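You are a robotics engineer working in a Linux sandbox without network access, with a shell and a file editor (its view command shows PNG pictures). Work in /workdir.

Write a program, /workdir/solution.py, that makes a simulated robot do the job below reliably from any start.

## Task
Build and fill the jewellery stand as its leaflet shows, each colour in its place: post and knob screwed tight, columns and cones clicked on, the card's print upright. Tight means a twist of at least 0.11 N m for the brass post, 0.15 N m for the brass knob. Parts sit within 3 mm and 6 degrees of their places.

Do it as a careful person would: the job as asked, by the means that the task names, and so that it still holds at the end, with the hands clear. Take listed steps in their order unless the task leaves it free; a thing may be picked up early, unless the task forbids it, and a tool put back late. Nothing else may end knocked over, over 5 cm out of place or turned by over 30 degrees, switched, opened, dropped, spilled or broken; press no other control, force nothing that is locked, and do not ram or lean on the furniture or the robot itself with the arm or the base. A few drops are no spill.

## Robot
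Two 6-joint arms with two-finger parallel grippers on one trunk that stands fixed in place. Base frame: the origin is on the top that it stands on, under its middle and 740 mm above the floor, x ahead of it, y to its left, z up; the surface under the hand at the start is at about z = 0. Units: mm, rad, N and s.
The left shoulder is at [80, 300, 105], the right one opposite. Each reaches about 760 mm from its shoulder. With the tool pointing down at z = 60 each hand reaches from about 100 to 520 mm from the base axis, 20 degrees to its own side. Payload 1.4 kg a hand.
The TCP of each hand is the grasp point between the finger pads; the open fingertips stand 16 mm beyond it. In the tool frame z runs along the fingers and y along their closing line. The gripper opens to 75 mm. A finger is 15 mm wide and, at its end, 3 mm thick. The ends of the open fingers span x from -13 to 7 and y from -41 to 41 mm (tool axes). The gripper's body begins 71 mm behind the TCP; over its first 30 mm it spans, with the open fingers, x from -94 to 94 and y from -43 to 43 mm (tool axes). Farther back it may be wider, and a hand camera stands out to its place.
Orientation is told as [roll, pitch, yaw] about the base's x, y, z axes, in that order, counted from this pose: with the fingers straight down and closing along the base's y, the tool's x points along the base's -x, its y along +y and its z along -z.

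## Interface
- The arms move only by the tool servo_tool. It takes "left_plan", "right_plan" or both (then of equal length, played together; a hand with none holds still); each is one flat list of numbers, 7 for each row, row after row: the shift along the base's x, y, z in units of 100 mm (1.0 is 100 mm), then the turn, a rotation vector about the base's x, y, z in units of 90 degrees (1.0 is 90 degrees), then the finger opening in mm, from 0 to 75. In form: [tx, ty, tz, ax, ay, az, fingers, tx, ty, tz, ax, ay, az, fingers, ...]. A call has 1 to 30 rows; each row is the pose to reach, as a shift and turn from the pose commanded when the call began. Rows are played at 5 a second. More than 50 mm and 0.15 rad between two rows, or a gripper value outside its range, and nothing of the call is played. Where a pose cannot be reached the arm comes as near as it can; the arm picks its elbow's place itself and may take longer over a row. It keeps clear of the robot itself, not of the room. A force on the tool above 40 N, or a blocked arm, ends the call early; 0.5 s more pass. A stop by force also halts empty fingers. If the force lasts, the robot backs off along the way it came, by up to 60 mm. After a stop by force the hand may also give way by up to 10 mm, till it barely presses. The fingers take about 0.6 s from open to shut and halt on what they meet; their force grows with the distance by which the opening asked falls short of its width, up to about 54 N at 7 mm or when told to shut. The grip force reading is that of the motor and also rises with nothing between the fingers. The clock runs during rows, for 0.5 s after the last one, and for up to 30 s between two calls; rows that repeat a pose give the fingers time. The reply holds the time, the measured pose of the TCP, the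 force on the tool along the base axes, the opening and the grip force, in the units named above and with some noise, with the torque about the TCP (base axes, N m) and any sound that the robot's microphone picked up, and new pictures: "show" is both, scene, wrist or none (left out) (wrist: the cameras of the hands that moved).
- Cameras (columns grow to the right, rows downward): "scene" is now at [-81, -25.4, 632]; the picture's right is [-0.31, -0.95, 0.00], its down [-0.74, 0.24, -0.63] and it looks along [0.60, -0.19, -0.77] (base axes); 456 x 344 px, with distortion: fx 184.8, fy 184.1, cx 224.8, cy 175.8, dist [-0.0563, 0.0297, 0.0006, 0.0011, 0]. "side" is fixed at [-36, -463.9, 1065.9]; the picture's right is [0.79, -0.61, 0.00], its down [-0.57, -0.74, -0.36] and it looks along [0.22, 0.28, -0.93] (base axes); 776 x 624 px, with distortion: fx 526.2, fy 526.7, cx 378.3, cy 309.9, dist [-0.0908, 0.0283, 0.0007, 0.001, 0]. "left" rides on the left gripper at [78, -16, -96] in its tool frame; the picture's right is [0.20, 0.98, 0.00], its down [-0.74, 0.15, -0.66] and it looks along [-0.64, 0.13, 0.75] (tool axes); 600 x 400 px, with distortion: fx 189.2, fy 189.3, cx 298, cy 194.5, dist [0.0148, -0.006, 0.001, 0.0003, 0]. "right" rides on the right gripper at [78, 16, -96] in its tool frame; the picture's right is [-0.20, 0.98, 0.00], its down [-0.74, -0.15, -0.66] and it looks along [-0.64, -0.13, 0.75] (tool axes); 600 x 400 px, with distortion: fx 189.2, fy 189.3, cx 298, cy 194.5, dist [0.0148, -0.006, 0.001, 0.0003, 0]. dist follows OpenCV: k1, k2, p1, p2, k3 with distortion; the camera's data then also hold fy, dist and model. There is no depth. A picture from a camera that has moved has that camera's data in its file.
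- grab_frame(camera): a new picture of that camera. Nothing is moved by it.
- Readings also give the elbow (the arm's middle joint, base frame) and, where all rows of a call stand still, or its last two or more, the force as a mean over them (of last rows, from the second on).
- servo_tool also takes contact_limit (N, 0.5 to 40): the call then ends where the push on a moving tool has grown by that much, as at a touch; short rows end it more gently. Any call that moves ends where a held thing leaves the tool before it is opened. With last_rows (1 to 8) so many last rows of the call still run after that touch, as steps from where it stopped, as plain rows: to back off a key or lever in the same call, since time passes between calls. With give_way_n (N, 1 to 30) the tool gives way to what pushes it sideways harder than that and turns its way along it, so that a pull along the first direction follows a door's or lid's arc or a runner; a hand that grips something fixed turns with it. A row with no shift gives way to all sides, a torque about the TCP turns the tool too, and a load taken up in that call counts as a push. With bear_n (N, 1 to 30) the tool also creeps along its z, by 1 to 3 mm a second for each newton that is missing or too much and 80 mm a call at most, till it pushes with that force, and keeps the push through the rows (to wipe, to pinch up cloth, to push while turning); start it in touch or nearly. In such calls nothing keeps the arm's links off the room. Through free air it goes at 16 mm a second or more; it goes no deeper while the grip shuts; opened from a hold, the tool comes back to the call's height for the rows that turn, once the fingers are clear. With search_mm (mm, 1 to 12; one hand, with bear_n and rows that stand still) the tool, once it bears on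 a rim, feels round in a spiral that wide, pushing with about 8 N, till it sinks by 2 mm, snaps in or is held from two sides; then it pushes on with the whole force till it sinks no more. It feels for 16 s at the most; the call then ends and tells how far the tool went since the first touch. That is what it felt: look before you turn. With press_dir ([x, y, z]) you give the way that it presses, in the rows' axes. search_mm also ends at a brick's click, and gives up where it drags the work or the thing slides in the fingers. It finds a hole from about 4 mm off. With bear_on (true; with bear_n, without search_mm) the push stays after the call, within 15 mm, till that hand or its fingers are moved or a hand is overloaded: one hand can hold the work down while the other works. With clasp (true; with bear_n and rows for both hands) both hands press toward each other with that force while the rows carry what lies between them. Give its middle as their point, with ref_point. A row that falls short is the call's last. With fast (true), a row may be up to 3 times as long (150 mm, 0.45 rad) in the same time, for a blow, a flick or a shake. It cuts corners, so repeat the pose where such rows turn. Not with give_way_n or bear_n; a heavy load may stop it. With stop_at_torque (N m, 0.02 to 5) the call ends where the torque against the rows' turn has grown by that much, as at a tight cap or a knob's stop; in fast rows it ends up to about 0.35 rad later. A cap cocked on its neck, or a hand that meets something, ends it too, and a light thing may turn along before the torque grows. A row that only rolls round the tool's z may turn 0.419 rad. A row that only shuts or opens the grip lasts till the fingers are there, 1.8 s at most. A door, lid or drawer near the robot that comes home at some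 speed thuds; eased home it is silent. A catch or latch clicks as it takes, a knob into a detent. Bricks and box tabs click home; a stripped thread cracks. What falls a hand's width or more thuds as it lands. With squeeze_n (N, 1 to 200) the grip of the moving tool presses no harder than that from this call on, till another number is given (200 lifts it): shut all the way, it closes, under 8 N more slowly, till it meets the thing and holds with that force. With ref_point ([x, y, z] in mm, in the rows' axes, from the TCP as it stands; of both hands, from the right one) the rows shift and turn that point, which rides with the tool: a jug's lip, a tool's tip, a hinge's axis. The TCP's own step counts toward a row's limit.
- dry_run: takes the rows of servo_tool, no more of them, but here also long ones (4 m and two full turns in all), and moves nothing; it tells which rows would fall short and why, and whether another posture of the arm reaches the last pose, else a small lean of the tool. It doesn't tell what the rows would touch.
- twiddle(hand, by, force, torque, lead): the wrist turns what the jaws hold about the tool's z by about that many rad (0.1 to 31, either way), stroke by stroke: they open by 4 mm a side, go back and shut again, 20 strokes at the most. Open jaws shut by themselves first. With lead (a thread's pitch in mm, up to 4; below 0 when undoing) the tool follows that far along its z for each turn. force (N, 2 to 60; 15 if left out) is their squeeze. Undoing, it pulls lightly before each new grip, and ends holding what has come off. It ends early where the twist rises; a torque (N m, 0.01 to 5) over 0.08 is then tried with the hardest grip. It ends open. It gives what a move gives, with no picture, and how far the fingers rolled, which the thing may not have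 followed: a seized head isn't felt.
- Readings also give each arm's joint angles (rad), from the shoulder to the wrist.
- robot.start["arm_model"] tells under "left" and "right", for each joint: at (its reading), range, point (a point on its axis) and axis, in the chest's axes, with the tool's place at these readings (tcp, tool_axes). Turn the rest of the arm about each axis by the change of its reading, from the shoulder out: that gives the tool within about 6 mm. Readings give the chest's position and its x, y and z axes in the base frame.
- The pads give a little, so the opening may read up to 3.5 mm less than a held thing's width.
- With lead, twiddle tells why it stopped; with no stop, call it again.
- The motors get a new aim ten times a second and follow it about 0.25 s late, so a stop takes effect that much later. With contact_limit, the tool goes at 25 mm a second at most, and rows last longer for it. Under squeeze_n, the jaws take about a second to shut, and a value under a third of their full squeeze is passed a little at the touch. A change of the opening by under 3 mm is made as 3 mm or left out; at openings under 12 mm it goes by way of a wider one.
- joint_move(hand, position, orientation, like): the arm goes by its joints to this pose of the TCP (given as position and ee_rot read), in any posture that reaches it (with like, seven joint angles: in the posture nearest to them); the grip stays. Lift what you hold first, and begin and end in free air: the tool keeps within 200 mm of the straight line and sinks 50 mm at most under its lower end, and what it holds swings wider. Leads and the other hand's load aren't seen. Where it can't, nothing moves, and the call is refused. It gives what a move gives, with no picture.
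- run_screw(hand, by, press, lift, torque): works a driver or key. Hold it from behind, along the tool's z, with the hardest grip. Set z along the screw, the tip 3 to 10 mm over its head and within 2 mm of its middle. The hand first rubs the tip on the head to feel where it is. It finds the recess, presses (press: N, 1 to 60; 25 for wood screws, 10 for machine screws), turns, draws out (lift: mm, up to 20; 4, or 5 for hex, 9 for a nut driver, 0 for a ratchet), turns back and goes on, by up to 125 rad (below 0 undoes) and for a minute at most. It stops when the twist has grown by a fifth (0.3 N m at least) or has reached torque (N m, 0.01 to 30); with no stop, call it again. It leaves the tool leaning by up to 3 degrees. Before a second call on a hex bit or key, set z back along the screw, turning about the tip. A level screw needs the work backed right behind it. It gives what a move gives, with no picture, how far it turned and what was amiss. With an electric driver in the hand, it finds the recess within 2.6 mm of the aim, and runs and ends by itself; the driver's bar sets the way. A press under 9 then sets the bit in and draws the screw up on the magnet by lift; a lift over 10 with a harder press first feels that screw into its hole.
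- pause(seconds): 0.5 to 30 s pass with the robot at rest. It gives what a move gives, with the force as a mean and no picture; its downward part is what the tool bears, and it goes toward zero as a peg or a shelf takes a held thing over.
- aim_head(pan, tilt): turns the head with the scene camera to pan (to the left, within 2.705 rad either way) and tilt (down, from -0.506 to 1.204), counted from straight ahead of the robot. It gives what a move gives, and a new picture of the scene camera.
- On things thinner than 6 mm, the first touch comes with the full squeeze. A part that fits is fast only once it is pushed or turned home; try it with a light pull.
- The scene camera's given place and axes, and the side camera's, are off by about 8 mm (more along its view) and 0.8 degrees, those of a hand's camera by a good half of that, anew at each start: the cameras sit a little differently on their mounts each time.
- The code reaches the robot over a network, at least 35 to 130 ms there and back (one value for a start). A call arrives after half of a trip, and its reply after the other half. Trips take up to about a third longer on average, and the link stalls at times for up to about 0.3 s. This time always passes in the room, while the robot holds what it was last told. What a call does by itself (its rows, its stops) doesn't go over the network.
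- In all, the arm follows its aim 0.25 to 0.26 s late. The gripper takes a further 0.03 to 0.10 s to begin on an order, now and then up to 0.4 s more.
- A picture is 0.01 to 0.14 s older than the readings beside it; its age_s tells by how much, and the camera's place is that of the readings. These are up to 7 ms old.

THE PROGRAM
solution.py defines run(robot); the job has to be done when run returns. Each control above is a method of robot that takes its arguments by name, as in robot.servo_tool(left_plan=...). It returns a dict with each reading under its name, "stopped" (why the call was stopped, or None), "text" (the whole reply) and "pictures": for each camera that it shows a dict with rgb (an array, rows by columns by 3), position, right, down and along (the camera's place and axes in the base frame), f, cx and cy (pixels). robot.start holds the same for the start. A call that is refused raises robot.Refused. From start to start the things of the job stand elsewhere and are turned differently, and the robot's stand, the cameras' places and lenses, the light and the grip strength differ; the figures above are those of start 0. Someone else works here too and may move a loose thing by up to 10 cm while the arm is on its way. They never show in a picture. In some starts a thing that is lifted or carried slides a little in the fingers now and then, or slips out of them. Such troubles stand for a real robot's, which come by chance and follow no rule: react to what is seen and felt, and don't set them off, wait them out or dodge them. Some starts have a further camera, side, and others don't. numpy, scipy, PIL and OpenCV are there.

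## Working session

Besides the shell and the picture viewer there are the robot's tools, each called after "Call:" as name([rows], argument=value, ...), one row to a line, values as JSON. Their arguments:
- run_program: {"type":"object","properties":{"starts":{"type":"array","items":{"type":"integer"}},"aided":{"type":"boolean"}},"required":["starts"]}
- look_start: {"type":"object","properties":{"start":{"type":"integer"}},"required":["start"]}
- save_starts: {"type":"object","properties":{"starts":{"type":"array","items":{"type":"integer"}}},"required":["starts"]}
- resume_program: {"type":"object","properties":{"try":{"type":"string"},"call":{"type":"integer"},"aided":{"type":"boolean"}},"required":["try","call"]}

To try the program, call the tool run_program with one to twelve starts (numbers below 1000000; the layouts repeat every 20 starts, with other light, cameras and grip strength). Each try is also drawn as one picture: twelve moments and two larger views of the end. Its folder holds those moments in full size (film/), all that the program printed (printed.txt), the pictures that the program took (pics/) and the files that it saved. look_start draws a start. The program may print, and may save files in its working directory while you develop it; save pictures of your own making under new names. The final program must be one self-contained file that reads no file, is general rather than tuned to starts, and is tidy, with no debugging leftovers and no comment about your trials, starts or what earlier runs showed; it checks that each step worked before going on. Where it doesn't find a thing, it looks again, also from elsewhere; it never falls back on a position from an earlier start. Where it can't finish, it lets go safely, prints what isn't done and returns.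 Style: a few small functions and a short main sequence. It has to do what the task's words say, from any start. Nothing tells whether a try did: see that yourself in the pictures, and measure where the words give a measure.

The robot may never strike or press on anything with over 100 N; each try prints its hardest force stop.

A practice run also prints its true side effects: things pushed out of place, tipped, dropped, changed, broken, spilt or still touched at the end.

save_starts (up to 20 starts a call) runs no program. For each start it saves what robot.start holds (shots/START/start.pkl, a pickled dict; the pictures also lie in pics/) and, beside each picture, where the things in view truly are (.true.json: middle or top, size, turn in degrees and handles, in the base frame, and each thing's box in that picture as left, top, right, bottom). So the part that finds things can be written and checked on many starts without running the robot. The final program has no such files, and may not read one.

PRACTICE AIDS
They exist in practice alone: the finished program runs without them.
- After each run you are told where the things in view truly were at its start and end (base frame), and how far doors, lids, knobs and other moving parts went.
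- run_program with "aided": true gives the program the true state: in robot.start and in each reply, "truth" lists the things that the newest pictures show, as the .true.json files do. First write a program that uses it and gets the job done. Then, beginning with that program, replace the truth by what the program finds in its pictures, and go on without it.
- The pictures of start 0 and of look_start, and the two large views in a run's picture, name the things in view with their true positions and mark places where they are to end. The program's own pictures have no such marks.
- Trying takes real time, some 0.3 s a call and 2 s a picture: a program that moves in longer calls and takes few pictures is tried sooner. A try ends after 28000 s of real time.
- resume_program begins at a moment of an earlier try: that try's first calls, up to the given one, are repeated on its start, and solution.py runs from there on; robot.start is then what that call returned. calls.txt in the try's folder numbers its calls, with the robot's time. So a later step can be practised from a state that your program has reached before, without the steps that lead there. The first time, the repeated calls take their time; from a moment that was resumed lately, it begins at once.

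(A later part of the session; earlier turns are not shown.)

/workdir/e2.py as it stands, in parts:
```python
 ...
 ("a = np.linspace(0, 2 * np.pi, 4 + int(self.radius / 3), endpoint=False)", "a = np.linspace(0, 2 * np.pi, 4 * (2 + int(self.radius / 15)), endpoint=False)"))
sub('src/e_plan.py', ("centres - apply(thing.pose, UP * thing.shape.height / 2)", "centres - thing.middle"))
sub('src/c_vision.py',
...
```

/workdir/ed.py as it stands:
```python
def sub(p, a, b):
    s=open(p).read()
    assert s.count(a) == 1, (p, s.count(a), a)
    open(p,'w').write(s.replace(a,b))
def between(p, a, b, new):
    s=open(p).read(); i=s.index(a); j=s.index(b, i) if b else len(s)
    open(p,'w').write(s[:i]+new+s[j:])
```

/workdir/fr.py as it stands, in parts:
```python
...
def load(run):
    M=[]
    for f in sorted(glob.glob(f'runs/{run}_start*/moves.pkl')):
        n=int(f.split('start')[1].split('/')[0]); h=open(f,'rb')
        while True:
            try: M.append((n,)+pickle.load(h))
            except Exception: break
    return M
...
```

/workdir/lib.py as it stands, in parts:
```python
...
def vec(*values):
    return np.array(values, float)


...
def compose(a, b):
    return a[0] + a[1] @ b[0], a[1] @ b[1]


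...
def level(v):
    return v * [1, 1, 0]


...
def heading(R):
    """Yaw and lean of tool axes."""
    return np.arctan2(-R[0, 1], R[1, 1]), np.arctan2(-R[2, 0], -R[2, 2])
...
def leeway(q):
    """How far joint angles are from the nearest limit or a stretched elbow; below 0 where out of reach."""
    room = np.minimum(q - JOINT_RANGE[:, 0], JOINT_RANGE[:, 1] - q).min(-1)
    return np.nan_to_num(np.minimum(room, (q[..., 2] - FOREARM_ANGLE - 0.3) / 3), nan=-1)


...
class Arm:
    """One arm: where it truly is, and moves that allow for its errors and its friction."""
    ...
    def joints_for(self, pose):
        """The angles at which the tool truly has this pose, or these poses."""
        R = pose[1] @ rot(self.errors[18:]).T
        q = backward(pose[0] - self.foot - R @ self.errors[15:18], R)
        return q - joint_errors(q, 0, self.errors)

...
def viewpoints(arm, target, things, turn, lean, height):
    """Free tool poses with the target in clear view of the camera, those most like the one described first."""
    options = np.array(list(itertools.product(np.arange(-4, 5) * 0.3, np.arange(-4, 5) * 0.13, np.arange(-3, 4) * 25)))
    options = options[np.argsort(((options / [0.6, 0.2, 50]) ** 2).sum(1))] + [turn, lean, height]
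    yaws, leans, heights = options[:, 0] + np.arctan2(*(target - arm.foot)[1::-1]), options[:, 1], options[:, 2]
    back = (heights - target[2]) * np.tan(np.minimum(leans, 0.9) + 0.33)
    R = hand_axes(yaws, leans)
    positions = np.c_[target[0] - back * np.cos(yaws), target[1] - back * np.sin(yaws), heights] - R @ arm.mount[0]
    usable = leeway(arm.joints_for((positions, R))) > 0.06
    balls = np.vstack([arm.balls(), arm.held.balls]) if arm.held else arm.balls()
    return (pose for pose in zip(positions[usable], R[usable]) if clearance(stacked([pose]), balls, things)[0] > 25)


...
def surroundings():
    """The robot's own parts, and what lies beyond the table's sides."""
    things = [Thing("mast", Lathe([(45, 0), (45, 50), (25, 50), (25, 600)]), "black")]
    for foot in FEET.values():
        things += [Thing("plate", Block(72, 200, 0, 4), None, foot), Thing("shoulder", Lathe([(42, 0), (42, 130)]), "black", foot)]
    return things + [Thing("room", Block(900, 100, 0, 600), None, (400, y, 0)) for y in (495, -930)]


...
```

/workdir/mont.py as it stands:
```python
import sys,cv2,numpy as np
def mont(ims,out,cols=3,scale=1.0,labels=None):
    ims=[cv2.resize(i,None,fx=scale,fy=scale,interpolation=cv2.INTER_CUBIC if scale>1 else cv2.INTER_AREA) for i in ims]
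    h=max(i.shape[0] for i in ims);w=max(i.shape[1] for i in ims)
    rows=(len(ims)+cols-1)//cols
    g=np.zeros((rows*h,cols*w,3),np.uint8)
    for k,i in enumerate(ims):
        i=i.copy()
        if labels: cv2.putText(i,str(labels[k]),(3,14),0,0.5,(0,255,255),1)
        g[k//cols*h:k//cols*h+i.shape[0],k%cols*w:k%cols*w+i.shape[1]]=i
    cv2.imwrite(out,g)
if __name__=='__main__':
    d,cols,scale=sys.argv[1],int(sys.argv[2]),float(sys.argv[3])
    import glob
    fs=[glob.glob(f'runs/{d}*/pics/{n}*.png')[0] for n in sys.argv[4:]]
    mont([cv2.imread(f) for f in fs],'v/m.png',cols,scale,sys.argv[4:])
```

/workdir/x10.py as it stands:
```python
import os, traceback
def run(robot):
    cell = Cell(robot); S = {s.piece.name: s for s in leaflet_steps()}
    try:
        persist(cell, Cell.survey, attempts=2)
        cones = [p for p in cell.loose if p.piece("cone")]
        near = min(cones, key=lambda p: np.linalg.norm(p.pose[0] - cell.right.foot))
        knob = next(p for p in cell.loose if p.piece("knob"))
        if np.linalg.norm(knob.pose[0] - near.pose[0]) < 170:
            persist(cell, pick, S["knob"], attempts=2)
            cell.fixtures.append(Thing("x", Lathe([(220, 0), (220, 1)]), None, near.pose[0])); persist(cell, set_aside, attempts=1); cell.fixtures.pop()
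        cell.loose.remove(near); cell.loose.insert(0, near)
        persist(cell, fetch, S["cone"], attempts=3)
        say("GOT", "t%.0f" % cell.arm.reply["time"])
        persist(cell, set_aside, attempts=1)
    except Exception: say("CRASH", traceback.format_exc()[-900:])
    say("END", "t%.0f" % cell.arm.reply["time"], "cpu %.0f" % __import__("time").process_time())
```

```bash
cd /workdir; cat src/g_hand.py
```

```text
# ---------------------------------------------------------------- taking and letting go

class Grip:
    """How a kind of part is held.

    The pads meet it at this height, where it is width thick, and the fingertips go depth below that.
    The fingers come to it with this opening. If it has fallen over, they take it at its waist.
    """

    def __init__(self, height, depth, width, opening, waist=0.0):
        self.height, self.depth, self.width, self.opening, self.waist = height, depth, width, opening, waist

    def tool(self, foot, yaw, lean):
        """The tool's pose on a part that stands at foot; higher, if the hand would meet the table."""
        R = hand_axes(yaw, lean)
        pad = UP * (16 - (self.depth - 6 * abs(np.sin(lean))) / np.cos(lean))
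        return foot + UP * max(self.height, HEADROOM + R[2] @ pad - underside(R)) - R @ pad, R


GRIPS = {POST: Grip(87.5, 14, 21.3, 50, 50), DISH: Grip(10, 8, 72, 75, 9), KNOB: Grip(24, 13, 25, 45, 24),
         COLUMN: Grip(50, 16, 49.4, 75, 40), BANGLE: Grip(8, 6.5, 70, 75, 8), CONE: Grip(22, 8.5, 13.4, 40, 5),
         RING: Grip(5, 3.8, 23, 42, 5), CARD: Grip(36, 10, 3, 24)}
CONE_NECK = Grip(33, 8.5, 13, 40)    # where the hand cannot get lower, close to its own shoulder
LEANS = np.arange(-9, 9) * 0.1
HEADROOM = 7.0     # mm that the gripper's body stays above the table
BEST_LEAN = 0.2    # puts the fingertips straight under the wrist, so that pressing does not bend it


def underside(R):
    """How high the lowest point of the gripper's body and the camera is above the TCP, at these tool axes."""
    return min(R[2] @ vec(-94, 0, -61), R[2] @ vec(78, 0, -103) - 25)


def grip_for(thing):
    """The grip on a thing as it stands or lies, and the foot that this grip counts from."""
    grip = GRIPS[thing.shape]
    if not thing.fallen:
        cramped = thing.shape is CONE and np.linalg.norm(thing.pose[0] - FEET["right"]) < 110
        return CONE_NECK if cramped else grip, thing.pose[0]
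    waist, (radii, levels) = apply(thing.pose, UP * grip.waist), thing.shape.profile.T
    height, width = waist[2] - thing.bottom, 2 * np.interp(grip.waist, levels, radii)
    return Grip(height, min(height - 1.5, 12), width, grip.opening), waist - UP * height


def yaws_for(thing):
    """The yaws at which the fingers can close on a thing: across a card, or across the axis of a part that lies."""
    if thing.shape is CARD:
        return yaw_of(thing.pose[1]) + vec(0, np.pi)
    if thing.fallen and thing.tilt < np.pi - 0.25:
        return np.arctan2(*thing.pose[1][1::-1, 2]) + vec(0, np.pi)
    return np.radians(np.arange(0, 360, 15))


def rise_over(thing):
    """How far the hand has to be above its grip on a thing for the fingertips to be level with the top."""
    grip = grip_for(thing)[0]
    return thing.top - thing.bottom - grip.height + grip.depth


def costs_on(cell, arm, thing, poses, rise):
    """The stance costs of tool poses on a thing; the thing and what it rests on are no obstacles."""
    grip, foot = grip_for(thing)
    obstacles = [other for other in cell.things() if other.distance(foot) > 5]
    return stance_costs(arm, poses, rise, grip.opening, obstacles)


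def upright_lean(held):
    """The tool's lean at which the held part is upright."""
    return np.arctan2(-held.pose[1][0, 2], -held.pose[1][2, 2])


def resting_lean(held):
    """The lean that rests the held part on the table as near to upright as the hand allows, and the tilt that is left."""
    leans, points = np.r_[upright_lean(held), np.arange(-1, 1.2, 0.04)], held.balls[:, :3]
    free = [lean for lean, R in zip(leans, hand_axes(0, leans)) if underside(R) > (points @ R[2]).min() + 4 and abs(lean) < 1.2]
    return min(((lean, abs(wrap(lean - leans[0]))) for lean in free), key=lambda option: option[1], default=(0.0, np.pi))


def grips_on(cell, arm, thing, rise):
    """All tool poses that grip a thing, and their costs by lean and yaw. One that has fallen has to be turned up by them."""
    grip, foot = grip_for(thing)
    poses = [grip.tool(foot, yaw, lean) for lean in LEANS for yaw in yaws_for(thing)]
    costs = costs_on(cell, arm, thing, poses, rise)
    if thing.fallen or grip.height < 15:
        costs += [100 * (position[2] + underside(R) < foot[2] + HEADROOM + 0.1) for position, R in poses]
    if thing.fallen:
        costs += [25 * resting_lean(thing.carried(inverse(pose)))[1] for pose in poses]
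    return poses, costs.reshape(len(LEANS), -1) + 3 * np.abs(LEANS - BEST_LEAN)[:, None]


def tool_for(held, seat, yaw):
    """The tool pose, heading about along yaw, that stands the held part upright on a seat."""
    R = hand_axes(yaw, upright_lean(held))
    R = rot(np.cross(R @ held.pose[1][:, 2], seat[1][:, 2])) @ R
    if held.shape is CARD:
        R = about(2, wrap(2 * (yaw_of(seat[1]) - yaw_of(R @ held.pose[1]))) / 2) @ R
    return seat[0] - R @ held.pose[0], R


def ways_to_stand(cell, seat, rise):
    """The tool poses that stand the held part on a seat, the best first."""
    thing = cell.arm.held.at(seat)
    poses = [tool_for(cell.arm.held, seat, yaw) for yaw in yaws_for(thing)]
    return ranked(poses, costs_on(cell, cell.arm, thing, poses, rise))


def sight_held(cell, view):
    """Finds how the part sits in the hand. Returns how far it has slid in the fingers, and how well it was seen."""
    arm = view.arm
    tool = compose(view.pose, inverse(arm.mount))
    axes = np.kron(np.eye(2), tool[1])
    near, far = (axes @ spread(1.5 * k, 0.5, 1.5 * k, 0.012, 0.03 * k, 0.012) @ axes.T for k in (1, 3))
    fit, wide = Fit(view, [arm.gripped], tool, near, cell.things()), locate(view, [arm.gripped], tool, far, cell.things())
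    slid = wide.share > max(0.6, fit.share + 0.15) and wide.matched[0] > fit.matched[0] + 8
    keep("held", view, pieces=[arm.gripped], pose=tool, doubt=near, others=cell.things()) #D
    say("  held", fit.matched, fit.open, axes.T @ fit.change * SC, "SLID" * int(slid), wide.matched, axes.T @ wide.change * SC, "w", arm.width) #D
    if slid or fit.matched[0] > 10:
        arm.held = arm.gripped.carried(compose(inverse(tool), (wide if slid else fit).pose))
    if slid:
        arm.gripped = arm.held
    return slid * np.linalg.norm(wide.change[:3]), (wide if slid else fit).share


def close_in(cell, part, piece, stance):
    """Goes by sight to just above the grip on a piece, and returns that grip."""
    arm, (yaw, lean) = cell.arm, heading(stance[1])
    for doubt in (6, 2, 2, 2):
        before = part.pose[0]
        if not cell.sight(arm.view(), part, doubt, min(doubt, 3)):
            raise Trouble(f"the {piece.name} is not where it was")
        thing, steady = piece.carried(part.pose), doubt == 2 and np.linalg.norm(part.pose[0] - before) < 3.5
        grip, foot = grip_for(thing)
        stance = grip.tool(foot, min(yaws_for(thing), key=lambda other: abs(wrap(other - yaw))), lean)
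        arm.slide(over(stance, rise_over(thing) + 4), pace=10, show="none" if steady else "wrist")
        if steady:
            break
    arm.settle(over(stance, rise_over(thing) + 4), within=float(np.clip((grip.opening - grip.width) / 6, 0.6, 1.2)))
    return stance


def go_down(arm, part, piece, stance, on_floor):
    """Lowers the open fingers round a piece. Beside a flat one they feel for the floor, which corrects its place."""
    thing = piece.carried(part.pose)
    grip = grip_for(thing)[0]
    if on_floor and grip.height < 16:
        felt = arm.sink(stance, np.arange(rise_over(thing), -20, -3)) + grip.height - grip.depth
        say("  floor %.1f" % felt) #D
        if felt > 10:
            raise Trouble(f"the fingers do not get down beside the {piece.name}")
        ray = unit(apply(stance, arm.mount[0]) - thing.middle)
        shift = felt * (UP + level(ray) * ray[2] / (ray[2] ** 2 + 0.06))
        stance, part.pose = ((pose[0] + shift, pose[1]) for pose in (stance, part.pose))
    else:
        arm.slide(stance, pace=6, touch=True)
    if arm.miss(stance)[2] < grip.depth:
        arm.settle(stance, within=2)
    say("  down", arm.miss(stance) @ stance[1], brief(arm.reply, arm.side)) #D
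    if arm.miss(stance)[2] > 4:
        raise Trouble(f"the fingers do not get down beside the {piece.name}")


def grasp(cell, part, piece):
    """Shuts the fingers on a piece and lifts it."""
    arm, thing = cell.arm, piece.carried(part.pose)
    grip, (position, R) = grip_for(thing)[0], thing.carried(inverse(arm.pose)).pose
    arm.grip(0, squeeze_n=200)
    say("  shut", brief(arm.reply, arm.side)) #D
    if not max(grip.width - 4.5, 0.8) < arm.width < grip.width + 2:
        arm.grip(grip.opening)
        raise Trouble(f"the fingers have not got the {piece.name}")
    arm.held = arm.gripped = piece.at((position * [1, 0, 1], about(1, np.arctan2(R[0, 2], R[2, 2]))))
    arm.origin = thing.pose
    cell.take(part, piece)
    cell.withdraw(show="wrist")


def pick(cell, step):
    """Takes up the part for a step, if possible with a grip that also suits its place.

    One that had fallen over, or that hangs by a poor grip, is stood on the table instead.
    """
    part = cell.find(step.piece.name)
    arm, piece = cell.arm, part.piece(step.piece.name)
    thing, on_place = piece.carried(part.pose), part is cell.part_at(step.piece)
    rise = max(rise_over(thing) + 10, step.rise * on_place)
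    poses, costs = grips_on(cell, arm, thing, rise)
    if arm is cell.right and not thing.fallen:
        later = grips_on(cell, arm, step.piece.carried(cell.gauge.base), step.rise)[1]
        costs += np.minimum(later.min(1, keepdims=True), 30)
    say("pick", piece.name, arm.side, thing.pose[0], "tilt %.2f" % thing.tilt, "cost %.1f" % costs.min(), "t%.0f" % arm.reply["time"]) #D
    if costs.min() >= 100:
        part.lose()
    arm.opening = GRIPS[piece.shape].opening
    stance = close_in(cell, part, piece, cell.reach(ranked(poses, costs.ravel()), rise, show="wrist"))
    go_down(arm, part, piece, stance, not on_place)
    grasp(cell, part, piece)
    slid, seen = sight_held(cell, arm.view())
    if thing.fallen or (part.dropped and seen < 0.4):
        set_aside(cell)
        cell.loose[0].dropped = True
    elif slid > 15 and thing.bottom < 5 and not part.pieces:
        put_down(cell, level(thing.pose[0]), heading(stance[1])[0])


def lower(arm, stance, top, bottom):
    """Lowers the held part, in small steps near these two heights above a pose. Returns the height at which it touches."""
    heights = [height for height in np.arange(top - 3, bottom - 10, -3.0) if not bottom + 8 < height < top - 13]
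    return arm.sink(stance, heights, arm.held.pose[0], 2.5 if arm.held.shape is POST else 3.5)


def let_go(cell):
    """Opens the hand on a part that stands, and lifts it clear."""
    arm = cell.arm
    arm.relax()
    part = cell.give_back(arm)
    arm.grip(GRIPS[part.pieces[0].shape].opening)
    cell.withdraw(show="wrist")


def resting_pose(held, spot, yaw):
    """The tool pose that rests the held part on a spot of the table."""
    R = hand_axes(yaw, resting_lean(held)[0])
    thing = held.carried((np.zeros(3), R))
    return spot - level(thing.middle) - UP * thing.bottom, R


def put_down(cell, spot, yaw):
    """Lowers the held part onto the table, and lets go of it."""
    arm, stance = cell.arm, resting_pose(cell.arm.held, spot, yaw)
    arm.sink(stance, np.arange(11, -17, -3), arm.held.middle)
    cell.hover = max(cell.hover, arm.held.carried(arm.pose).top + 20)
    let_go(cell)


def set_aside(cell):
    """Stands the held part on a free spot of the table that is handy for the right arm."""
    arm, things, held = cell.arm, cell.things(), cell.arm.held
    spots = np.array(list(itertools.product(np.arange(80, 460, 15), np.arange(-600, 120, 15), [0.0])))
    gaps = np.min([thing.distance(spots + UP * 5) for thing in things], 0) - held.shape.radius
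    strain = sum(np.abs(np.linalg.norm(spots - each.foot, axis=1) - 290) ** 2 for each in {arm, cell.right}) / 100
    costs = strain + 4 * np.maximum(45 - gaps, 0) + np.linalg.norm(spots - arm.pose[0], axis=1) / 10 + 1e4 * (gaps < 12)
    say("aside", held.name, arm.side, spots[np.argmin(costs)], "gap %.0f" % gaps[np.argmin(costs)], "lean %.2f left %.2f" % resting_lean(held)) #D

    def stances(spot):
        poses = [resting_pose(held, spot, yaw) for yaw in np.radians(np.arange(0, 360, 15))]
        return ranked(poses, stance_costs(arm, poses, 25, GRIPS[held.shape].opening, things))[:3]

    stance = cell.reach((pose for spot in ranked(spots, costs / 100) for pose in stances(spot)), 25, show="wrist")
    sight_held(cell, arm.view())
    put_down(cell, level(apply(stance, held.middle)), heading(stance[1])[0])
```

```bash
cd /workdir; cat src/h_steps.py src/z_main.py dev_tail.py build.sh
```

```text
# ---------------------------------------------------------------- the leaflet's steps

THREAD, CLICK = "thread", "click"
PUSHES = (15, 21, 27, 33)    # N, tried in turn till a part clicks
# Where to try, forward and to the left, till a part goes onto its peg.
NUDGES = [(0, 0), (0, 0), (-1.5, 0), (1.5, 0), (0, 1.5), (0, -1.5), (0, 0), (-3, 0), (3, 0),
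          (-1.5, 2), (1.5, -2), (1.5, 2), (-1.5, -2), (-4.5, 0), (4.5, 0)]
# How much nearer to the camera than their outlines show the parts are when held.
NEARER = {"post": 1.2, "dish": 0.5, "knob": 2.5, "blue bangle": 0.9, "yellow bangle": -1.2, "white bangle": -0.8,
          "cone": -0.5, "gold ring": -1.2, "pink ring": -1.2, "teal ring": -1.2, "card": 1}


class Step:
    """A part and its place on the base.

    peg is the height of what it goes over there, and rest how high it stays till its fastening is made.
    """

    def __init__(self, name, place, peg, rest=0.0, fastening=None):
        self.piece = next(part.piece(name) for part in kit() if part.piece(name)).at((place, EYE))
        self.peg, self.rise, self.rest, self.fastening = peg, peg + 12, rest, fastening


def leaflet_steps():
    steps = [Step("post", POST_PLACE, 11.4, 3.9, THREAD), Step("dish", POST_PLACE + UP * 90.3, 16),
             Step("knob", POST_PLACE + UP * 92.6, 11.3, 6, THREAD)]
    steps += [Step("column", place, 21, 3, CLICK) for place in COLUMN_PLACES]
    for height, colours in ((0, ("red", "blue")), (16, ("yellow", "white")), (32, ("green", "purple"))):
        steps += [Step(colour + " bangle", place + UP * height, 81.5 - height) for colour, place in zip(colours, COLUMN_PLACES)]
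    steps += [Step("cone", place, 10, 2.5, CLICK) for place in CONE_PLACES]
    steps += [Step(colour + " ring", place + UP * 10.5, 33.5) for colour, place in zip(("gold", "pink", "teal"), CONE_PLACES)]
    return steps + [Step("card", CARD_PLACE, 11)]


def fetch(cell, step):
    """Gets the part into the right hand, by way of the table if its first grip does not suit its place.

    Returns the tool poses that put it there.
    """
    for _ in range(8):
        if not cell.arm.held:
            pick(cell, step)
            continue
        stances = cell.arm is cell.right and ways_to_stand(cell, compose(cell.gauge.base, step.piece.pose), step.rise)
        if stances and not (step.fastening and abs(heading(stances[0][1])[1] - BEST_LEAN) > 0.45):
            return stances
        set_aside(cell)
    raise Trouble(f"no grip on the {step.piece.name} suits its place")


def shifted(stance, forward_left):
    return stance[0] + about(2, heading(stance[1])[0]) @ vec(*forward_left, 0), stance[1]


def aim(cell, step, stance):
    """Corrects the tool pose that has the held part on its place, from the newest picture of both."""
    arm = cell.right
    view = arm.view()
    base = cell.sight_base(view, [arm.held.carried(arm.pose)])
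    if not base:
        raise Trouble("the base is not where it was")
    sight_held(cell, view)
    stance = tool_for(arm.held, compose(base, step.piece.pose), heading(stance[1])[0])
    return shifted(stance, (NEARER.get(arm.held.name, 0), 0))


def stance_below(arm, stance):
    """The pose, shifted sideways to where the held part is."""
    return stance[0] + level(arm.miss(stance, arm.held.pose[0])), stance[1]


def draw_along(arm, stance, height):
    """Draws the card, which stands on an end of its slot, to and fro till it drops. Returns its new height."""
    for shift in np.r_[-1.5:-8:-1.5, -3:8:1.5]:
        arm.slide(lifted(shifted(stance, (shift, 0)), height - 6), pace=2, touch=True)
        say("    draw", shift, arm.miss(stance, arm.held.pose[0]) @ about(2, heading(stance[1])[0])) #D
        if arm.miss(stance, arm.held.pose[0])[2] < height - 3.5:
            return lower(arm, stance_below(arm, stance), height - 3, 0)
    return height


def engage(cell, step, stance):
    """Lowers the held part by sight, and here and there round that aim, till it goes onto its peg. Returns that pose."""
    arm = cell.right
    tried = stance = aim(cell, step, stance)
    for nudge in NUDGES:
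        arm.slide(lifted(tried, step.peg + 5), pace=8, show="wrist")
        stance = aim(cell, step, stance)
        tried = shifted(stance, nudge)
        arm.settle(lifted(tried, step.peg + 4), arm.held.pose[0])
        height = lower(arm, tried, step.peg, step.rest)
        say("  peck", nudge, "at", arm.miss(stance, arm.held.pose[0]) @ about(2, heading(stance[1])[0]), "depth %.1f" % (step.peg - height), brief(arm.reply)) #D
        if step.piece.shape is CARD and 4 < height < step.peg - 1.5:
            height = draw_along(arm, tried, height)
        if height < step.rest + min(0.5 * (step.peg - step.rest), 4):
            off = arm.miss(aim(cell, step, stance), arm.held.pose[0])
            say("  engaged", off @ about(2, heading(stance[1])[0])) #D
            if np.linalg.norm(level(off)) < 5:
                return stance_below(arm, stance)
    raise Trouble(f"the {step.piece.name} does not go on")


def lay(cell, step, stance):
    """Lowers the held hoop over its column or cone, and centres it there."""
    arm = cell.right
    arm.slide(lifted(aim(cell, step, stance), step.peg + 4), pace=8, show="wrist")
    stance = aim(cell, step, stance)
    arm.settle(lifted(stance, step.peg + 3), arm.held.pose[0], 1.5)
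    height = lower(arm, stance, step.peg, 0)
    say("  laid", arm.miss(stance, arm.held.pose[0]), brief(arm.reply)) #D
    if height > 8:
        raise Trouble(f"the {step.piece.name} does not go down")
    if step.piece.shape is BANGLE:
        arm.slide(lifted(stance, height + 3), pace=8, show="wrist")
        first = stance #D
        stance = aim(cell, step, stance)
        say("  second", (stance[0] - first[0]) @ about(2, heading(stance[1])[0]), "felt %.1f" % height, "yaw %.2f" % (heading(stance[1])[0] - yaw_of(cell.gauge.base[1]))) #D
        arm.settle(lifted(stance, 1.5), arm.held.pose[0])
        say("  centred", arm.miss(stance, arm.held.pose[0]), brief(arm.reply)) #D


def click_on(arm, stance, clicks):
    """Presses the held part down, harder and harder, till the arm has heard more clicks or it withstands a light pull."""
    foot = arm.held.pose[0]
    for force in PUSHES:
        if arm.clicks == clicks:
            arm.exert(arm.joints_for(stance), point=foot, force=force)
            say("  press", force, arm.miss(stance, foot), brief(arm.reply)) #D
    if arm.clicks == clicks:
        arm.exert(arm.joints_for(stance), point=foot, force=-10)
        say("  pull", arm.miss(stance, foot), brief(arm.reply)) #D
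        if arm.miss(stance, foot)[2] > 3:
            raise Trouble(f"the {arm.held.name} does not click on")


def put(cell, step):
    """Fetches the part and leaves it on its place, or on its thread."""
    stances = fetch(cell, step)
    say("put", step.piece.name, "t%.0f" % cell.right.reply["time"]) #D
    stance = cell.reach(stances, step.rise, PUSHES[-2] * (step.fastening == CLICK), show="wrist")
    clicks = cell.right.clicks
    stance = (lay if step.piece.shape in (BANGLE, RING) else engage)(cell, step, stance)
    if step.fastening == CLICK:
        click_on(cell.right, stance, clicks)
    let_go(cell)


def sight_placed(cell, step, view):
    """The fit of a part about its place in a view, or None if it is not to be seen there."""
    base = cell.sight_base(view, [step.piece.carried(cell.gauge.base)])
    if not base:
        return None
    sideways, upward = (2, 0.4) if step.piece.shape in (BANGLE, RING) else (0.5, 3)
    doubt = spread(sideways, sideways, upward, 0.01, 0.01, 0.02)
    fit = locate(view, [step.piece.at(ORIGIN)], compose(base, step.piece.pose), doubt, [t.carried(base) for t in cell.built])
    say("  placed", step.piece.name, fit.matched, fit.open, np.kron(np.eye(2), base[1]).T @ fit.change * SC) #D
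    keep("placed", view, pieces=[step.piece.at(ORIGIN)], pose=compose(base, step.piece.pose), doubt=doubt, others=[t.carried(base) for t in cell.built]) #D
    return fit if fit.share > 0.4 and fit.matched[0] > 12 else None


def card_in_slot(cell, view):
    """Whether a view from the front shows the card in its slot: it hides the far rail and not the near one."""
    base = cell.sight_base(view, [Thing("card", CARD, "light", CARD_PLACE).carried(cell.gauge.base)])
    if not base or (apply(inverse(base), view.pose[0]) - CARD_PLACE)[1] > -50:
        return False
    near, far = ([CARD_PLACE + (x, y, z) for x in range(-15, 16, 3)] for y, z in ((-6.8, 7), (5, 11)))
    near, far = (sample(view.likeness("brass"), view.project(apply(base, rail))).mean() for rail in (near, far))
    say("  rails", near, far) #D
    return near - far > 0.4


def in_place(cell, step, raised=0.0):
    """Whether the part stands on its place, or no more than raised above it. It looks from elsewhere before it says no."""
    spot = apply(cell.gauge.base, step.piece.pose[0])
    for turn in (None, 0.5, -0.5):
        view = cell.right.view() if turn is None else cell.look(cell.right, spot, turn, 0.3, spot[2] + 170)
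        if step.piece.shape is CARD:
            right = card_in_slot(cell, view)
        else:
            fit = sight_placed(cell, step, view)
            play = 4 if step.piece.shape is RING else 2.1    # a ring that is round its cone is centred by it
            right = fit and np.hypot(*fit.change[:2]) < play and -3.5 < fit.change[2] < raised + 2.7
        if right:
            return True
    return False


def widest_stroke(cell, thing):
    """The lean and the yaws, in clockwise order, of the widest turn that the hand can make round a thing."""
    arm, foot, strokes = cell.right, thing.pose[0], []
    yaws = np.arctan2(*(foot - arm.foot)[1::-1]) + np.arange(1.65, -1.66, -0.1)
    for lean in (0, 0.1, 0.2, 0.3):
        costs = costs_on(cell, arm, thing, [GRIPS[thing.shape].tool(foot, yaw, lean) for yaw in yaws], 0)
        barred = np.r_[-1, np.flatnonzero(costs >= 100), len(yaws)]
        widest = np.argmax(np.diff(barred))
        strokes.append((lean, yaws[barred[widest] + 1:barred[widest + 1]]))
    return max(strokes, key=lambda stroke: len(stroke[1]))


def withstands_twist(arm):
    """Twists the gripped part on in small turns. Tells whether it took well over the twist asked for plus the wrist's friction."""
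    arm.relax()
    arm.grip(0, squeeze_n=200)
    (position, R), twists = arm.pose, []
    while len(twists) < 16 and all(0.16 < twist < 0.42 for twist in twists):
        before = arm.q[5] #D
        q = arm.joints_for((position, about(2, heading(arm.pose[1])[0] - heading(R)[0]) @ R))
        twists.append(arm.exert(np.r_[q[:5], arm.q[5] - arm.bias[5]], torque=0.7)[arm.side + "_moment"][2])
        say("  twist", "%.0f" % ((arm.q[5] - before) * 1e3), brief(arm.reply)) #D
    return twists[-1] >= 0.42 or min(twists) > 0.16 and np.mean(twists[-8:]) > 0.27


def tighten(cell, step):
    """Screws down the part that stands on its thread, stroke by stroke, till it is tight."""
    arm, grip = cell.right, GRIPS[step.piece.shape]
    thing = step.piece.carried(lifted(cell.gauge.base, step.rest))
    lean, yaws = widest_stroke(cell, thing)
    say("tighten", step.piece.name, lean, len(yaws), "t%.0f" % arm.reply["time"]) #D
    if len(yaws) < 8:
        raise Trouble(f"there is no room to turn the {thing.name}")

    def stroke(foot):
        return arm.joints_for(stacked([grip.tool(foot, yaw, lean) for yaw in yaws]))

    foot, rise, arm.opening = thing.pose[0], rise_over(thing) + 6, grip.opening
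    poses, costs = grips_on(cell, arm, thing, rise)
    arm.slide(cell.reach(ranked(poses, costs.ravel()), rise), pace=10)
    for _ in range(900 // len(yaws)):
        arm.follow(stroke(foot)[np.argmin(np.abs(stroke(foot) - arm.q).sum(1))::-1], show="wrist")
        fit = sight_placed(cell, step, arm.view())
        foot = fit.pose[0] if fit else foot
        arm.settle(grip.tool(foot, yaws[0], lean), within=1.2)
        arm.grip(0, squeeze_n=28)
        if abs(arm.width - grip.width) > 4.5:
            arm.grip(grip.opening)
            raise Trouble(f"the fingers have not got the {thing.name}")
        stopped = arm.follow(stroke(foot - UP * 1.5)[1:], touch=True, stop_at_torque=0.15)["stopped"]
        say("  stroke", arm.miss(grip.tool(foot, heading(arm.pose[1])[0], lean)), "%.2f" % (yaws[0] - heading(arm.pose[1])[0]), brief(arm.reply)) #D
        tight = (stopped or not fit or fit.change[2] < 1.2) and withstands_twist(arm)
        arm.relax()
        arm.grip(grip.opening)
        if tight:
            return cell.withdraw(show="wrist")
    raise Trouble(f"the {thing.name} does not get tight")


def assemble(cell, step):
    """Does one step of the leaflet, or what an earlier attempt has left of it."""
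    loose = step.rest if step.fastening == THREAD else 0
    if not (cell.part_at(step.piece) and in_place(cell, step, loose)):
        put(cell, step)
        if not in_place(cell, step, loose):
            raise Trouble(f"the {step.piece.name} is not on its place")
    if step.fastening == THREAD:
        tighten(cell, step)
        if not in_place(cell, step):
            raise Trouble(f"the {step.piece.name} is not screwed right down")
    cell.loose.remove(cell.part_at(step.piece))
    cell.built.append(step.piece)


# ---------------------------------------------------------------- the job

def recover(cell):
    """After trouble, gets the hand empty and clear and makes sure of the base."""
    arm = cell.arm
    arm.shunned += [arm.stance] if arm.stance else []
    arm.relax()
    if arm.held and arm.width < 0.8:
        say("DROPPED", arm.held.name, arm.pose[0]) #D
        cell.give_back(arm, dropped=True)
    if not arm.held and arm.opening == 0:
        arm.grip(min(arm.width + 20, 75))
    cell.withdraw()
    if arm is cell.right and cell.gauge.base:
        cell.check_base()
    if arm.held and arm.held.shape is not CARD:
        set_aside(cell)


def persist(cell, action, *arguments, attempts=7):
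    """Does an action, and again after trouble."""
    for attempt in range(attempts):
        try:
            if attempt:
                recover(cell)
            return action(cell, *arguments)
        except (Trouble, cell.robot.Refused) as trouble:
            say("TROUBLE", repr(trouble)[:300], "t%.0f" % cell.arm.reply["time"]) #D
            reason = str(trouble)
    raise Trouble(reason)


def finish(cell):
    """Leaves the hands empty and clear of the work."""
    if cell.arm.held or cell.arm.opening == 0:
        recover(cell)
    if cell.arm.held:
        set_aside(cell)
    cell.withdraw()
    cell.park()


def run(robot):
    cell, steps = Cell(robot), leaflet_steps()
    try:
        persist(cell, Cell.survey, attempts=3)
        while steps:
            persist(cell, assemble, steps[0])
            steps.pop(0)
    except Trouble as trouble:
        print(f"Stopped: {trouble}. Not done: {', '.join(step.piece.name for step in steps)}.")
    with contextlib.suppress(Trouble):
        persist(cell, finish, attempts=3)
    say("END", len(steps), "t%.0f" % cell.arm.reply["time"], "cpu %.0f" % __import__("time").process_time()) #D
import os, traceback
def run(robot):
    cell, failed = Cell(robot), []
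    try:
        persist(cell, Cell.survey, attempts=2)
        for step in leaflet_steps():
            if failed and failed[-1] in ('post', 'dish') and step.piece.name in ('dish', 'knob'): continue
            try: persist(cell, assemble, step, attempts=4)
            except Trouble as t:
                say("FAILED", step.piece.name, t); failed.append(step.piece.name)
                if len(failed) > 2: break
                persist(cell, finish, attempts=2)
        persist(cell, finish, attempts=2)
    except Exception: say("CRASH", traceback.format_exc()[-900:])
    say("END", failed, "t%.0f" % cell.arm.reply["time"], "cpu %.0f" % __import__("time").process_time())
#!/bin/bash
# usage: build.sh [body]   (default: src/z_main.py)
cd /workdir
cat src/[a-y]_*.py > lib.py
cat lib.py ${1:-src/z_main.py} > solution.py
python3 -m py_compile solution.py
```

```bash
cd /workdir; cut -c1-220 runs/023_start54/dbg.txt | sed -n '70,130p'; echo; grep -n "floor\|down\|sight\|TROUBLE\|reach\|STOP" runs/023_start30/dbg.txt | cut -c1-200 | tail -32
```

```text
  gauge purple bangle True 204 231 [-1.   0.7  1.3 12.   1.7 -0.1]
  gauge white bangle True 137 141 [-2.1 -6.5 -1.2 -5.3 -9.8 -4.2]
  gauge red bangle True 221 247 [-2.2  2.9 -3.4 11.2 14.5 -1.4]
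  gauge blue bangle False 0 0 [0. 0. 0. 0. 0. 0.]
  gauge yellow bangle False 0 0 [0. 0. 0. 0. 0. 0.]
  gauge green bangle True 255 295 [-4.2  4.  -2.8 19.5  5.7 -2.7]
  gauge purple bangle True 179 235 [  0.3   1.8  -3.8   2.9 -12.2  -0.4]
  gauge white bangle True 207 291 [ -5.6  -0.7  -1.5  -2.  -21.2  -0.8]
  reach 0 lack 0 [314.8 351.7 215. ] yaw 0.20 lean 0.50 top 212
  reach 1 lack 0 [ 131.2 -352.1  111.1] yaw -0.74 lean 0.02 top 138
  sight cone [17] [60] [-16.5 -23.6  -0.   -0.5   0.7  -0.3]
  reach 0 lack 0 [ 170.  -421.2  147. ] yaw -0.73 lean 0.15 top 147
pick cone right [ 204.7 -429.1    0. ] tilt 0.01 cost 0.0 t99
  reach 0 lack 0 [ 203.5 -427.9   30.4] yaw -0.79 lean 0.20 top 137
  sight cone [96] [105] [-0.2  0.4  0.9 -2.8  1.8 -0.3]
  sight cone [94] [105] [-0.   0.3  0.1 -2.8  1.5 -0. ]
  settled 1 [-0.5 -0.4 -0.6] [-4.1 -3.  -2.5 -0.2  0.6 -0.9]
  settled 0 [-0.5  0.6 -1.1] [-4.1 -3.  -2.5 -0.2  0.6 -0.9]
  down [1.  0.1 0.9] t106 F[0.5, -0.9, 2.0] M[0.01, 0.0, -0.04] w40.0 f0 
  shut t108 F[0.9, -0.6, 2.4] M[0.0, 0.05, -0.07] w12.8 f54 
  held [48] [49] [ 0.5 -0.2 -0.5  2.7  2.1 -0.2]  [50] [  1.5  -0.2  -1.2   2.7 -31.9  -0.2] w 12.8
GOT t110
aside cone right [ 215. -525.    0.] gap 47 lean 0.19 left 0.00
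  reach 0 lack 0 [ 214.3 -523.4   28.9] yaw -1.05 lean 0.19 top 154
  held [49] [50] [ 0.5 -0.2 -0.3  2.8 -4.3 -0.3]  [50] [  1.7  -0.1  -1.    3.1 -43.7  -0.3] w 12.8
    sink 11.0 11.5 [-1.2, -0.4, 1.8]
    sink 8.0 8.7 [0.7, 0.7, 1.6]
    sink 5.0 5.9 [0.3, -0.3, 1.9]
    sink 2.0 3.1 [0.8, 0.6, 1.9]
    sink -1.0 1.6 [0.5, 0.3, 4.8]
    sink -4.0 1.5 [0.6, 0.1, 7.2]
END t125 cpu 42

38:  reach 0 lack 0 [232.3  53.9 190.8] yaw 0.13 lean 0.30 top 191
39:  reach 0 lack 0 [314.4  77.1 136.2] yaw -0.77 lean 0.15 top 136
40:  reach 0 lack 0 [171.7 160.6 166.2] yaw -0.98 lean 0.15 top 166
41:  reach 0 lack 0 [368.2 221.5 203.8] yaw -0.30 lean 0.28 top 204
78:  reach 0 lack 0 [314.8 351.7 215. ] yaw 0.20 lean 0.50 top 209
79:  reach 0 lack 0 [ 146.2 -411.5  147.4] yaw -0.80 lean 0.15 top 147
81:  reach 1 lack 0 [ 178.5 -422.9   26.8] yaw -1.31 lean 0.20 top 137
82:  sight knob [108] [110] [ 0.8 -4.1 -1.6 -0.2  3.1 -0.2]
83:  sight knob [103] [110] [-2.6  2.1 -1.2 -0.1  1.7 -0. ]
84:  sight knob [108] [112] [ 0.6  0.   0.8 -0.5  3.  -0. ]
87:  down [-1.  -0.8 -0.8] t98 F[0.5, -1.9, 2.1] M[-0.08, 0.01, 0.05] w44.9 f0 
91:  reach 0 lack 0 [170.3 -30.3  26.8] yaw 1.05 lean 0.18 top 151
99:  reach 1 lack 0 [ 115.1 -379.1  111.7] yaw -1.09 lean 0.02 top 113
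101:  reach 95 lack 2 [ 133.4 -367.3   42.2] yaw 0.26 lean -0.60 top 199
102:  sight cone [62] [62] [-2.   1.4  2.   0.2  0.1 -0. ]
103:  sight cone [87] [88] [ 0.2 -1.1  1.  -0.2 -0.   0. ]
105:  STOP t159 F[0.6, 1.8, 0.4] M[0.09, 0.06, 0.0] w40.3 f0 right hand out of reach, approached as far as the arm can: row 4 (row 4: the arm would meet the robot's body; short by 5.0 mm and 0.0 rad)
106:  down [ 7.1  0.2 -9.6] t160 F[0.4, -0.1, -0.2] M[-0.01, -0.01, 0.04] w40.3 f0 
107:TROUBLE Trouble('the fingers do not get down beside the cone') t160
108:  reach 0 lack 3 [ 236.9 -272.   176.6] yaw 0.25 lean 0.30 top 194
110:  reach 1 lack 0 [ 113.5 -379.2  111.7] yaw -1.10 lean 0.02 top 113
112:  reach 133 lack 2 [ 131.5 -365.2   45.2] yaw 0.26 lean -0.60 top 199
113:  sight cone [70] [87] [-0.3 -0.6  0.6 -0.3 -0.   0.1]
114:  sight cone [90] [90] [ 0.5 -0.8 -0.  -0.4  0.1  0. ]
117:  down [-0.9 -0.1  0. ] t215 F[-0.2, 1.5, 0.6] M[0.07, 0.06, 0.02] w40.3 f0 
121:  reach 0 lack 0 [ 135.  -573.4   40.6] yaw -2.62 lean -0.60 top 171
128:  reach 0 lack 0 [ 111.6 -535.9  172.4] yaw -1.29 lean 0.15 top 172
130:  reach 0 lack 0 [ 137.2 -569.7   36.9] yaw -1.31 lean 0.20 top 134
131:  sight cone [94] [107] [ 1.5 -1.2 -1.4 -2.1  4.6 -0.2]
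132:  sight cone [76] [105] [-0.1  1.9  0.2 -0.9  2.1 -0. ]
135:  down [0.7 0.9 0.1] t246 F[-0.9, 0.5, 1.2] M[0.05, 0.05, 0.04] w40.3 f0 
140:  reach 0 lack 0 [ 124.8 -583.1   30.5] yaw -1.31 lean 0.20 top 153
```

```bash
cd /workdir; cat vw.py; python3 vw.py 023 54 sight cone 0 3 2>&1 | tail -5
```

```text
import lib, pickle, glob, sys
from lib import *
from mont import mont
def unflat(x):
    if isinstance(x, tuple) and len(x) == 5 and isinstance(x[0], str):
        return Thing(x[1], getattr(lib, x[2][0]) if x[2] else OTHER[x[1]], x[3], *x[4])
    return [unflat(y) for y in x] if isinstance(x, list) else x
OTHER = {t.name: t.shape for t in surroundings()}; OTHER['unseen parts'] = Block(1, 1, 0, 1)
def views(run, n, tags=None, names=None, limit=10**6, close=False):
    out, f = [], open(f'runs/{run}_start{n}/views.pkl', 'rb')
    while True:
        try: tag, t, pic, pose, free, k = pickle.load(f)
        except EOFError: return out
        if len(out) >= limit: return out
        if tags and tag not in tags: continue
        if names and not ('pieces' in k and any(x in k['pieces'][0][1] for x in ([names] if isinstance(names, str) else names))): continue
        if close and np.ndim(k.get('doubt', 0)) == 0 and k.get('doubt', 0) >= 10: continue
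        pic['rgb'] = cv2.imdecode(pic['rgb'], 1); v = View(pic, pose); v.free = cv2.imdecode(free, 0).astype(np.float32)
        v.tag, v.t, v.k = tag, t, {a: unflat(b) for a, b in k.items()}
        v.name = v.k['pieces'][0].name if 'pieces' in v.k else ''
        out.append(v)
def crop(v, sets, z=4, size=110, at=None, gain=1.0):
    """sets: list of (things, colour)"""
    t = sets[0][0][0] if sets else None
    c = v.project(apply(t.pose, UP * t.shape.height / 2)) if at is None else at
    x0, y0 = int(np.clip(c[0] - size / 2, 0, 600 - size)), int(np.clip(c[1] - size / 2, 0, 400 - size))
    im = cv2.resize(np.uint8(np.clip(v.picture['rgb'][y0:y0 + size, x0:x0 + size, ::-1] * gain, 0, 255)), None, fx=z, fy=z, interpolation=cv2.INTER_CUBIC)
    for things, col in sets:
        for t in things:
            for a in v.project(t.outline(v.pose[0], 2.5)[0]):
                if abs(a).max() < 2000: cv2.circle(im, tuple(np.round((a - [x0, y0] + .5) * z - .5).astype(int)), 1, col, -1)
    return im
def show(V, z=4, size=110, cols=3, fit=True):
    ims = []
    for v in V:
        k = v.k; sets = [([p.carried(k['pose']) for p in k['pieces']], (0, 0, 255))]
        if fit:
            d = k['doubt'] if np.ndim(k['doubt']) else spread(k['doubt'], k['doubt'], min(k['doubt'], 3), .004, .004, k['doubt'] / 200)
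            f = locate(v, k['pieces'], k['pose'], d, k['others']); sets.append(([p.carried(f.pose) for p in k['pieces']], (0, 255, 0)))
        ims.append(crop(v, sets, z, size))
    mont(ims, 'v/m.png', cols, 1, ['%s %s t%.0f' % (v.tag, v.name, v.t) for v in V])
if __name__ == '__main__':
    run, n, tag, name = sys.argv[1:5]; a = [int(x) for x in sys.argv[5:]] + [0, 6, 4, 110, 3, 1][len(sys.argv) - 5:]
    V = views(run, n, [tag], name)
    print(len(V)); show(V[a[0]:a[1]], a[2], a[3], a[4], a[5])
3
```

```bash
cd /workdir; python3 vw.py 023 54 sight cone 0 1 3 300 1 1 2>&1 | tail -5
```

```text
3
```

View /workdir/v/m.png

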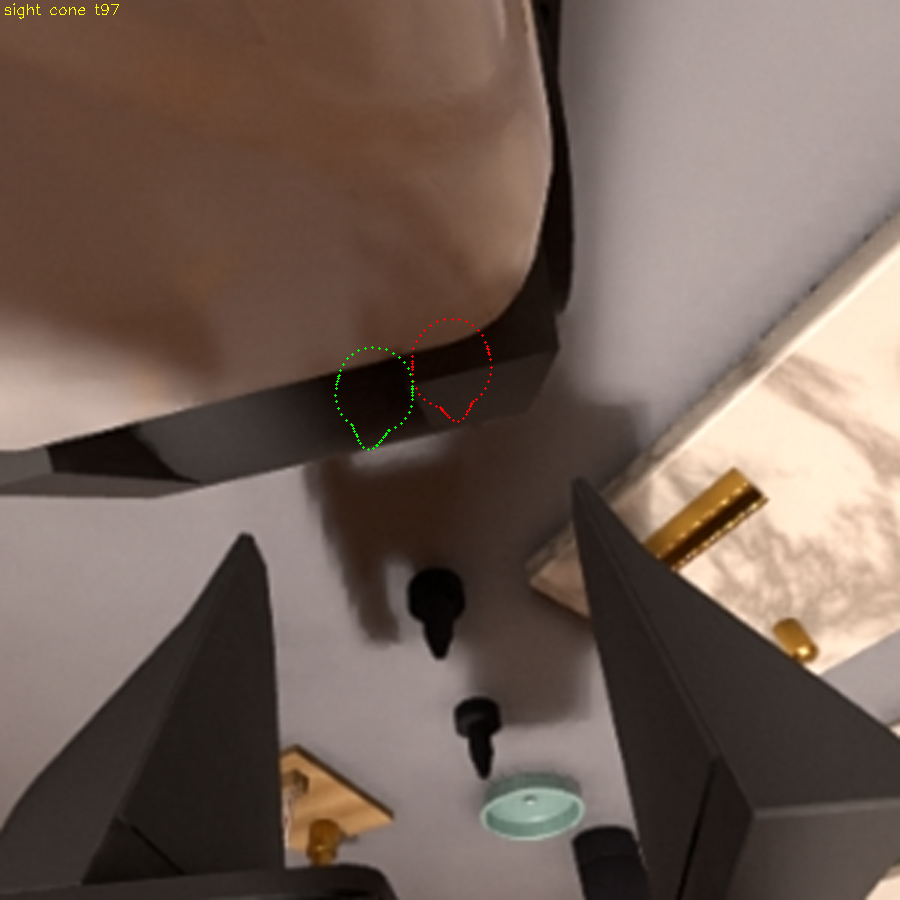

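```bash
cd /workdir; cat > e6.py <<'EOF'
from ed import sub
sub('src/e_plan.py', '''    positions = np.c_[target[0] - back * np.cos(yaws), target[1] - back * np.sin(yaws), heights] - R @ arm.mount[0]
    usable = leeway(arm.joints_for((positions, R))) > 0.06
''', '''    eyes = np.c_[target[0] - back * np.cos(yaws), target[1] - back * np.sin(yaws), heights]
    positions = eyes - R @ arm.mount[0]
    at_shoulder = target + (eyes - target) * np.minimum(150 / heights, 1)[:, None]
    usable = (leeway(arm.joints_for((positions, R))) > 0.06) & (np.linalg.norm(level(at_shoulder - arm.foot), axis=1) > 72)
''')
EOF
python3 e6.py; ./build.sh x10.py; cat > t21.py <<'EOF'
import lib, pickle
from lib import *
class R:
    start = pickle.load(open('shots/14/start.pkl','rb'))
arm = Arm(R, 'right')
for t in [(140,-337,0),(116,-368,0),(125,-300,0),(170,-280,0),(170,-460,0),(170,-430,0)]:
    for turn in (0,0.8):
        vs = list(itertools.islice(viewpoints(arm, vec(*t), surroundings(), turn, .15, 280), 400))
        print(t, turn, len(vs), [(compose(v, arm.mount)[0].round().tolist(), np.round(heading(v[1]),2).tolist()) for v in vs[:2]])
EOF
python3 t21.py
```

```text
(140, -337, 0) 0 25 [([121.0, -328.0, 230.0], [-0.43, -0.24]), ([119.0, -334.0, 230.0], [-0.13, -0.24])]
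(140, -337, 0) 0.8 20 [([104.0, -365.0, 205.0], [0.67, -0.11]), ([121.0, -344.0, 230.0], [0.37, -0.24])]
(116, -368, 0) 0 25 [([103.0, -352.0, 230.0], [-0.88, -0.24]), ([99.0, -357.0, 230.0], [-0.58, -0.24])]
(116, -368, 0) 0.8 20 [([71.0, -378.0, 205.0], [0.22, -0.11]), ([95.0, -366.0, 230.0], [-0.08, -0.24])]
(125, -300, 0) 0 0 []
(125, -300, 0) 0.8 0 []
(170, -280, 0) 0 55 [([110.0, -339.0, 230.0], [0.78, 0.02]), ([119.0, -289.0, 230.0], [0.18, -0.11])]
(170, -280, 0) 0.8 55 [([123.0, -350.0, 230.0], [0.98, 0.02]), ([146.0, -360.0, 230.0], [1.28, 0.02])]
(170, -460, 0) 0 113 [([95.0, -351.0, 255.0], [-0.97, 0.15]), ([130.0, -333.0, 255.0], [-1.27, 0.15])]
(170, -460, 0) 0.8 115 [([52.0, -400.0, 255.0], [-0.47, 0.15]), ([78.0, -444.0, 255.0], [-0.17, 0.02])]
(170, -430, 0) 0 94 [([92.0, -380.0, 255.0], [-0.57, 0.02]), ([93.0, -339.0, 230.0], [-0.87, 0.15])]
(170, -430, 0) 0.8 100 [([83.0, -396.0, 255.0], [-0.37, 0.02]), ([51.0, -422.0, 230.0], [-0.07, 0.15])]
```

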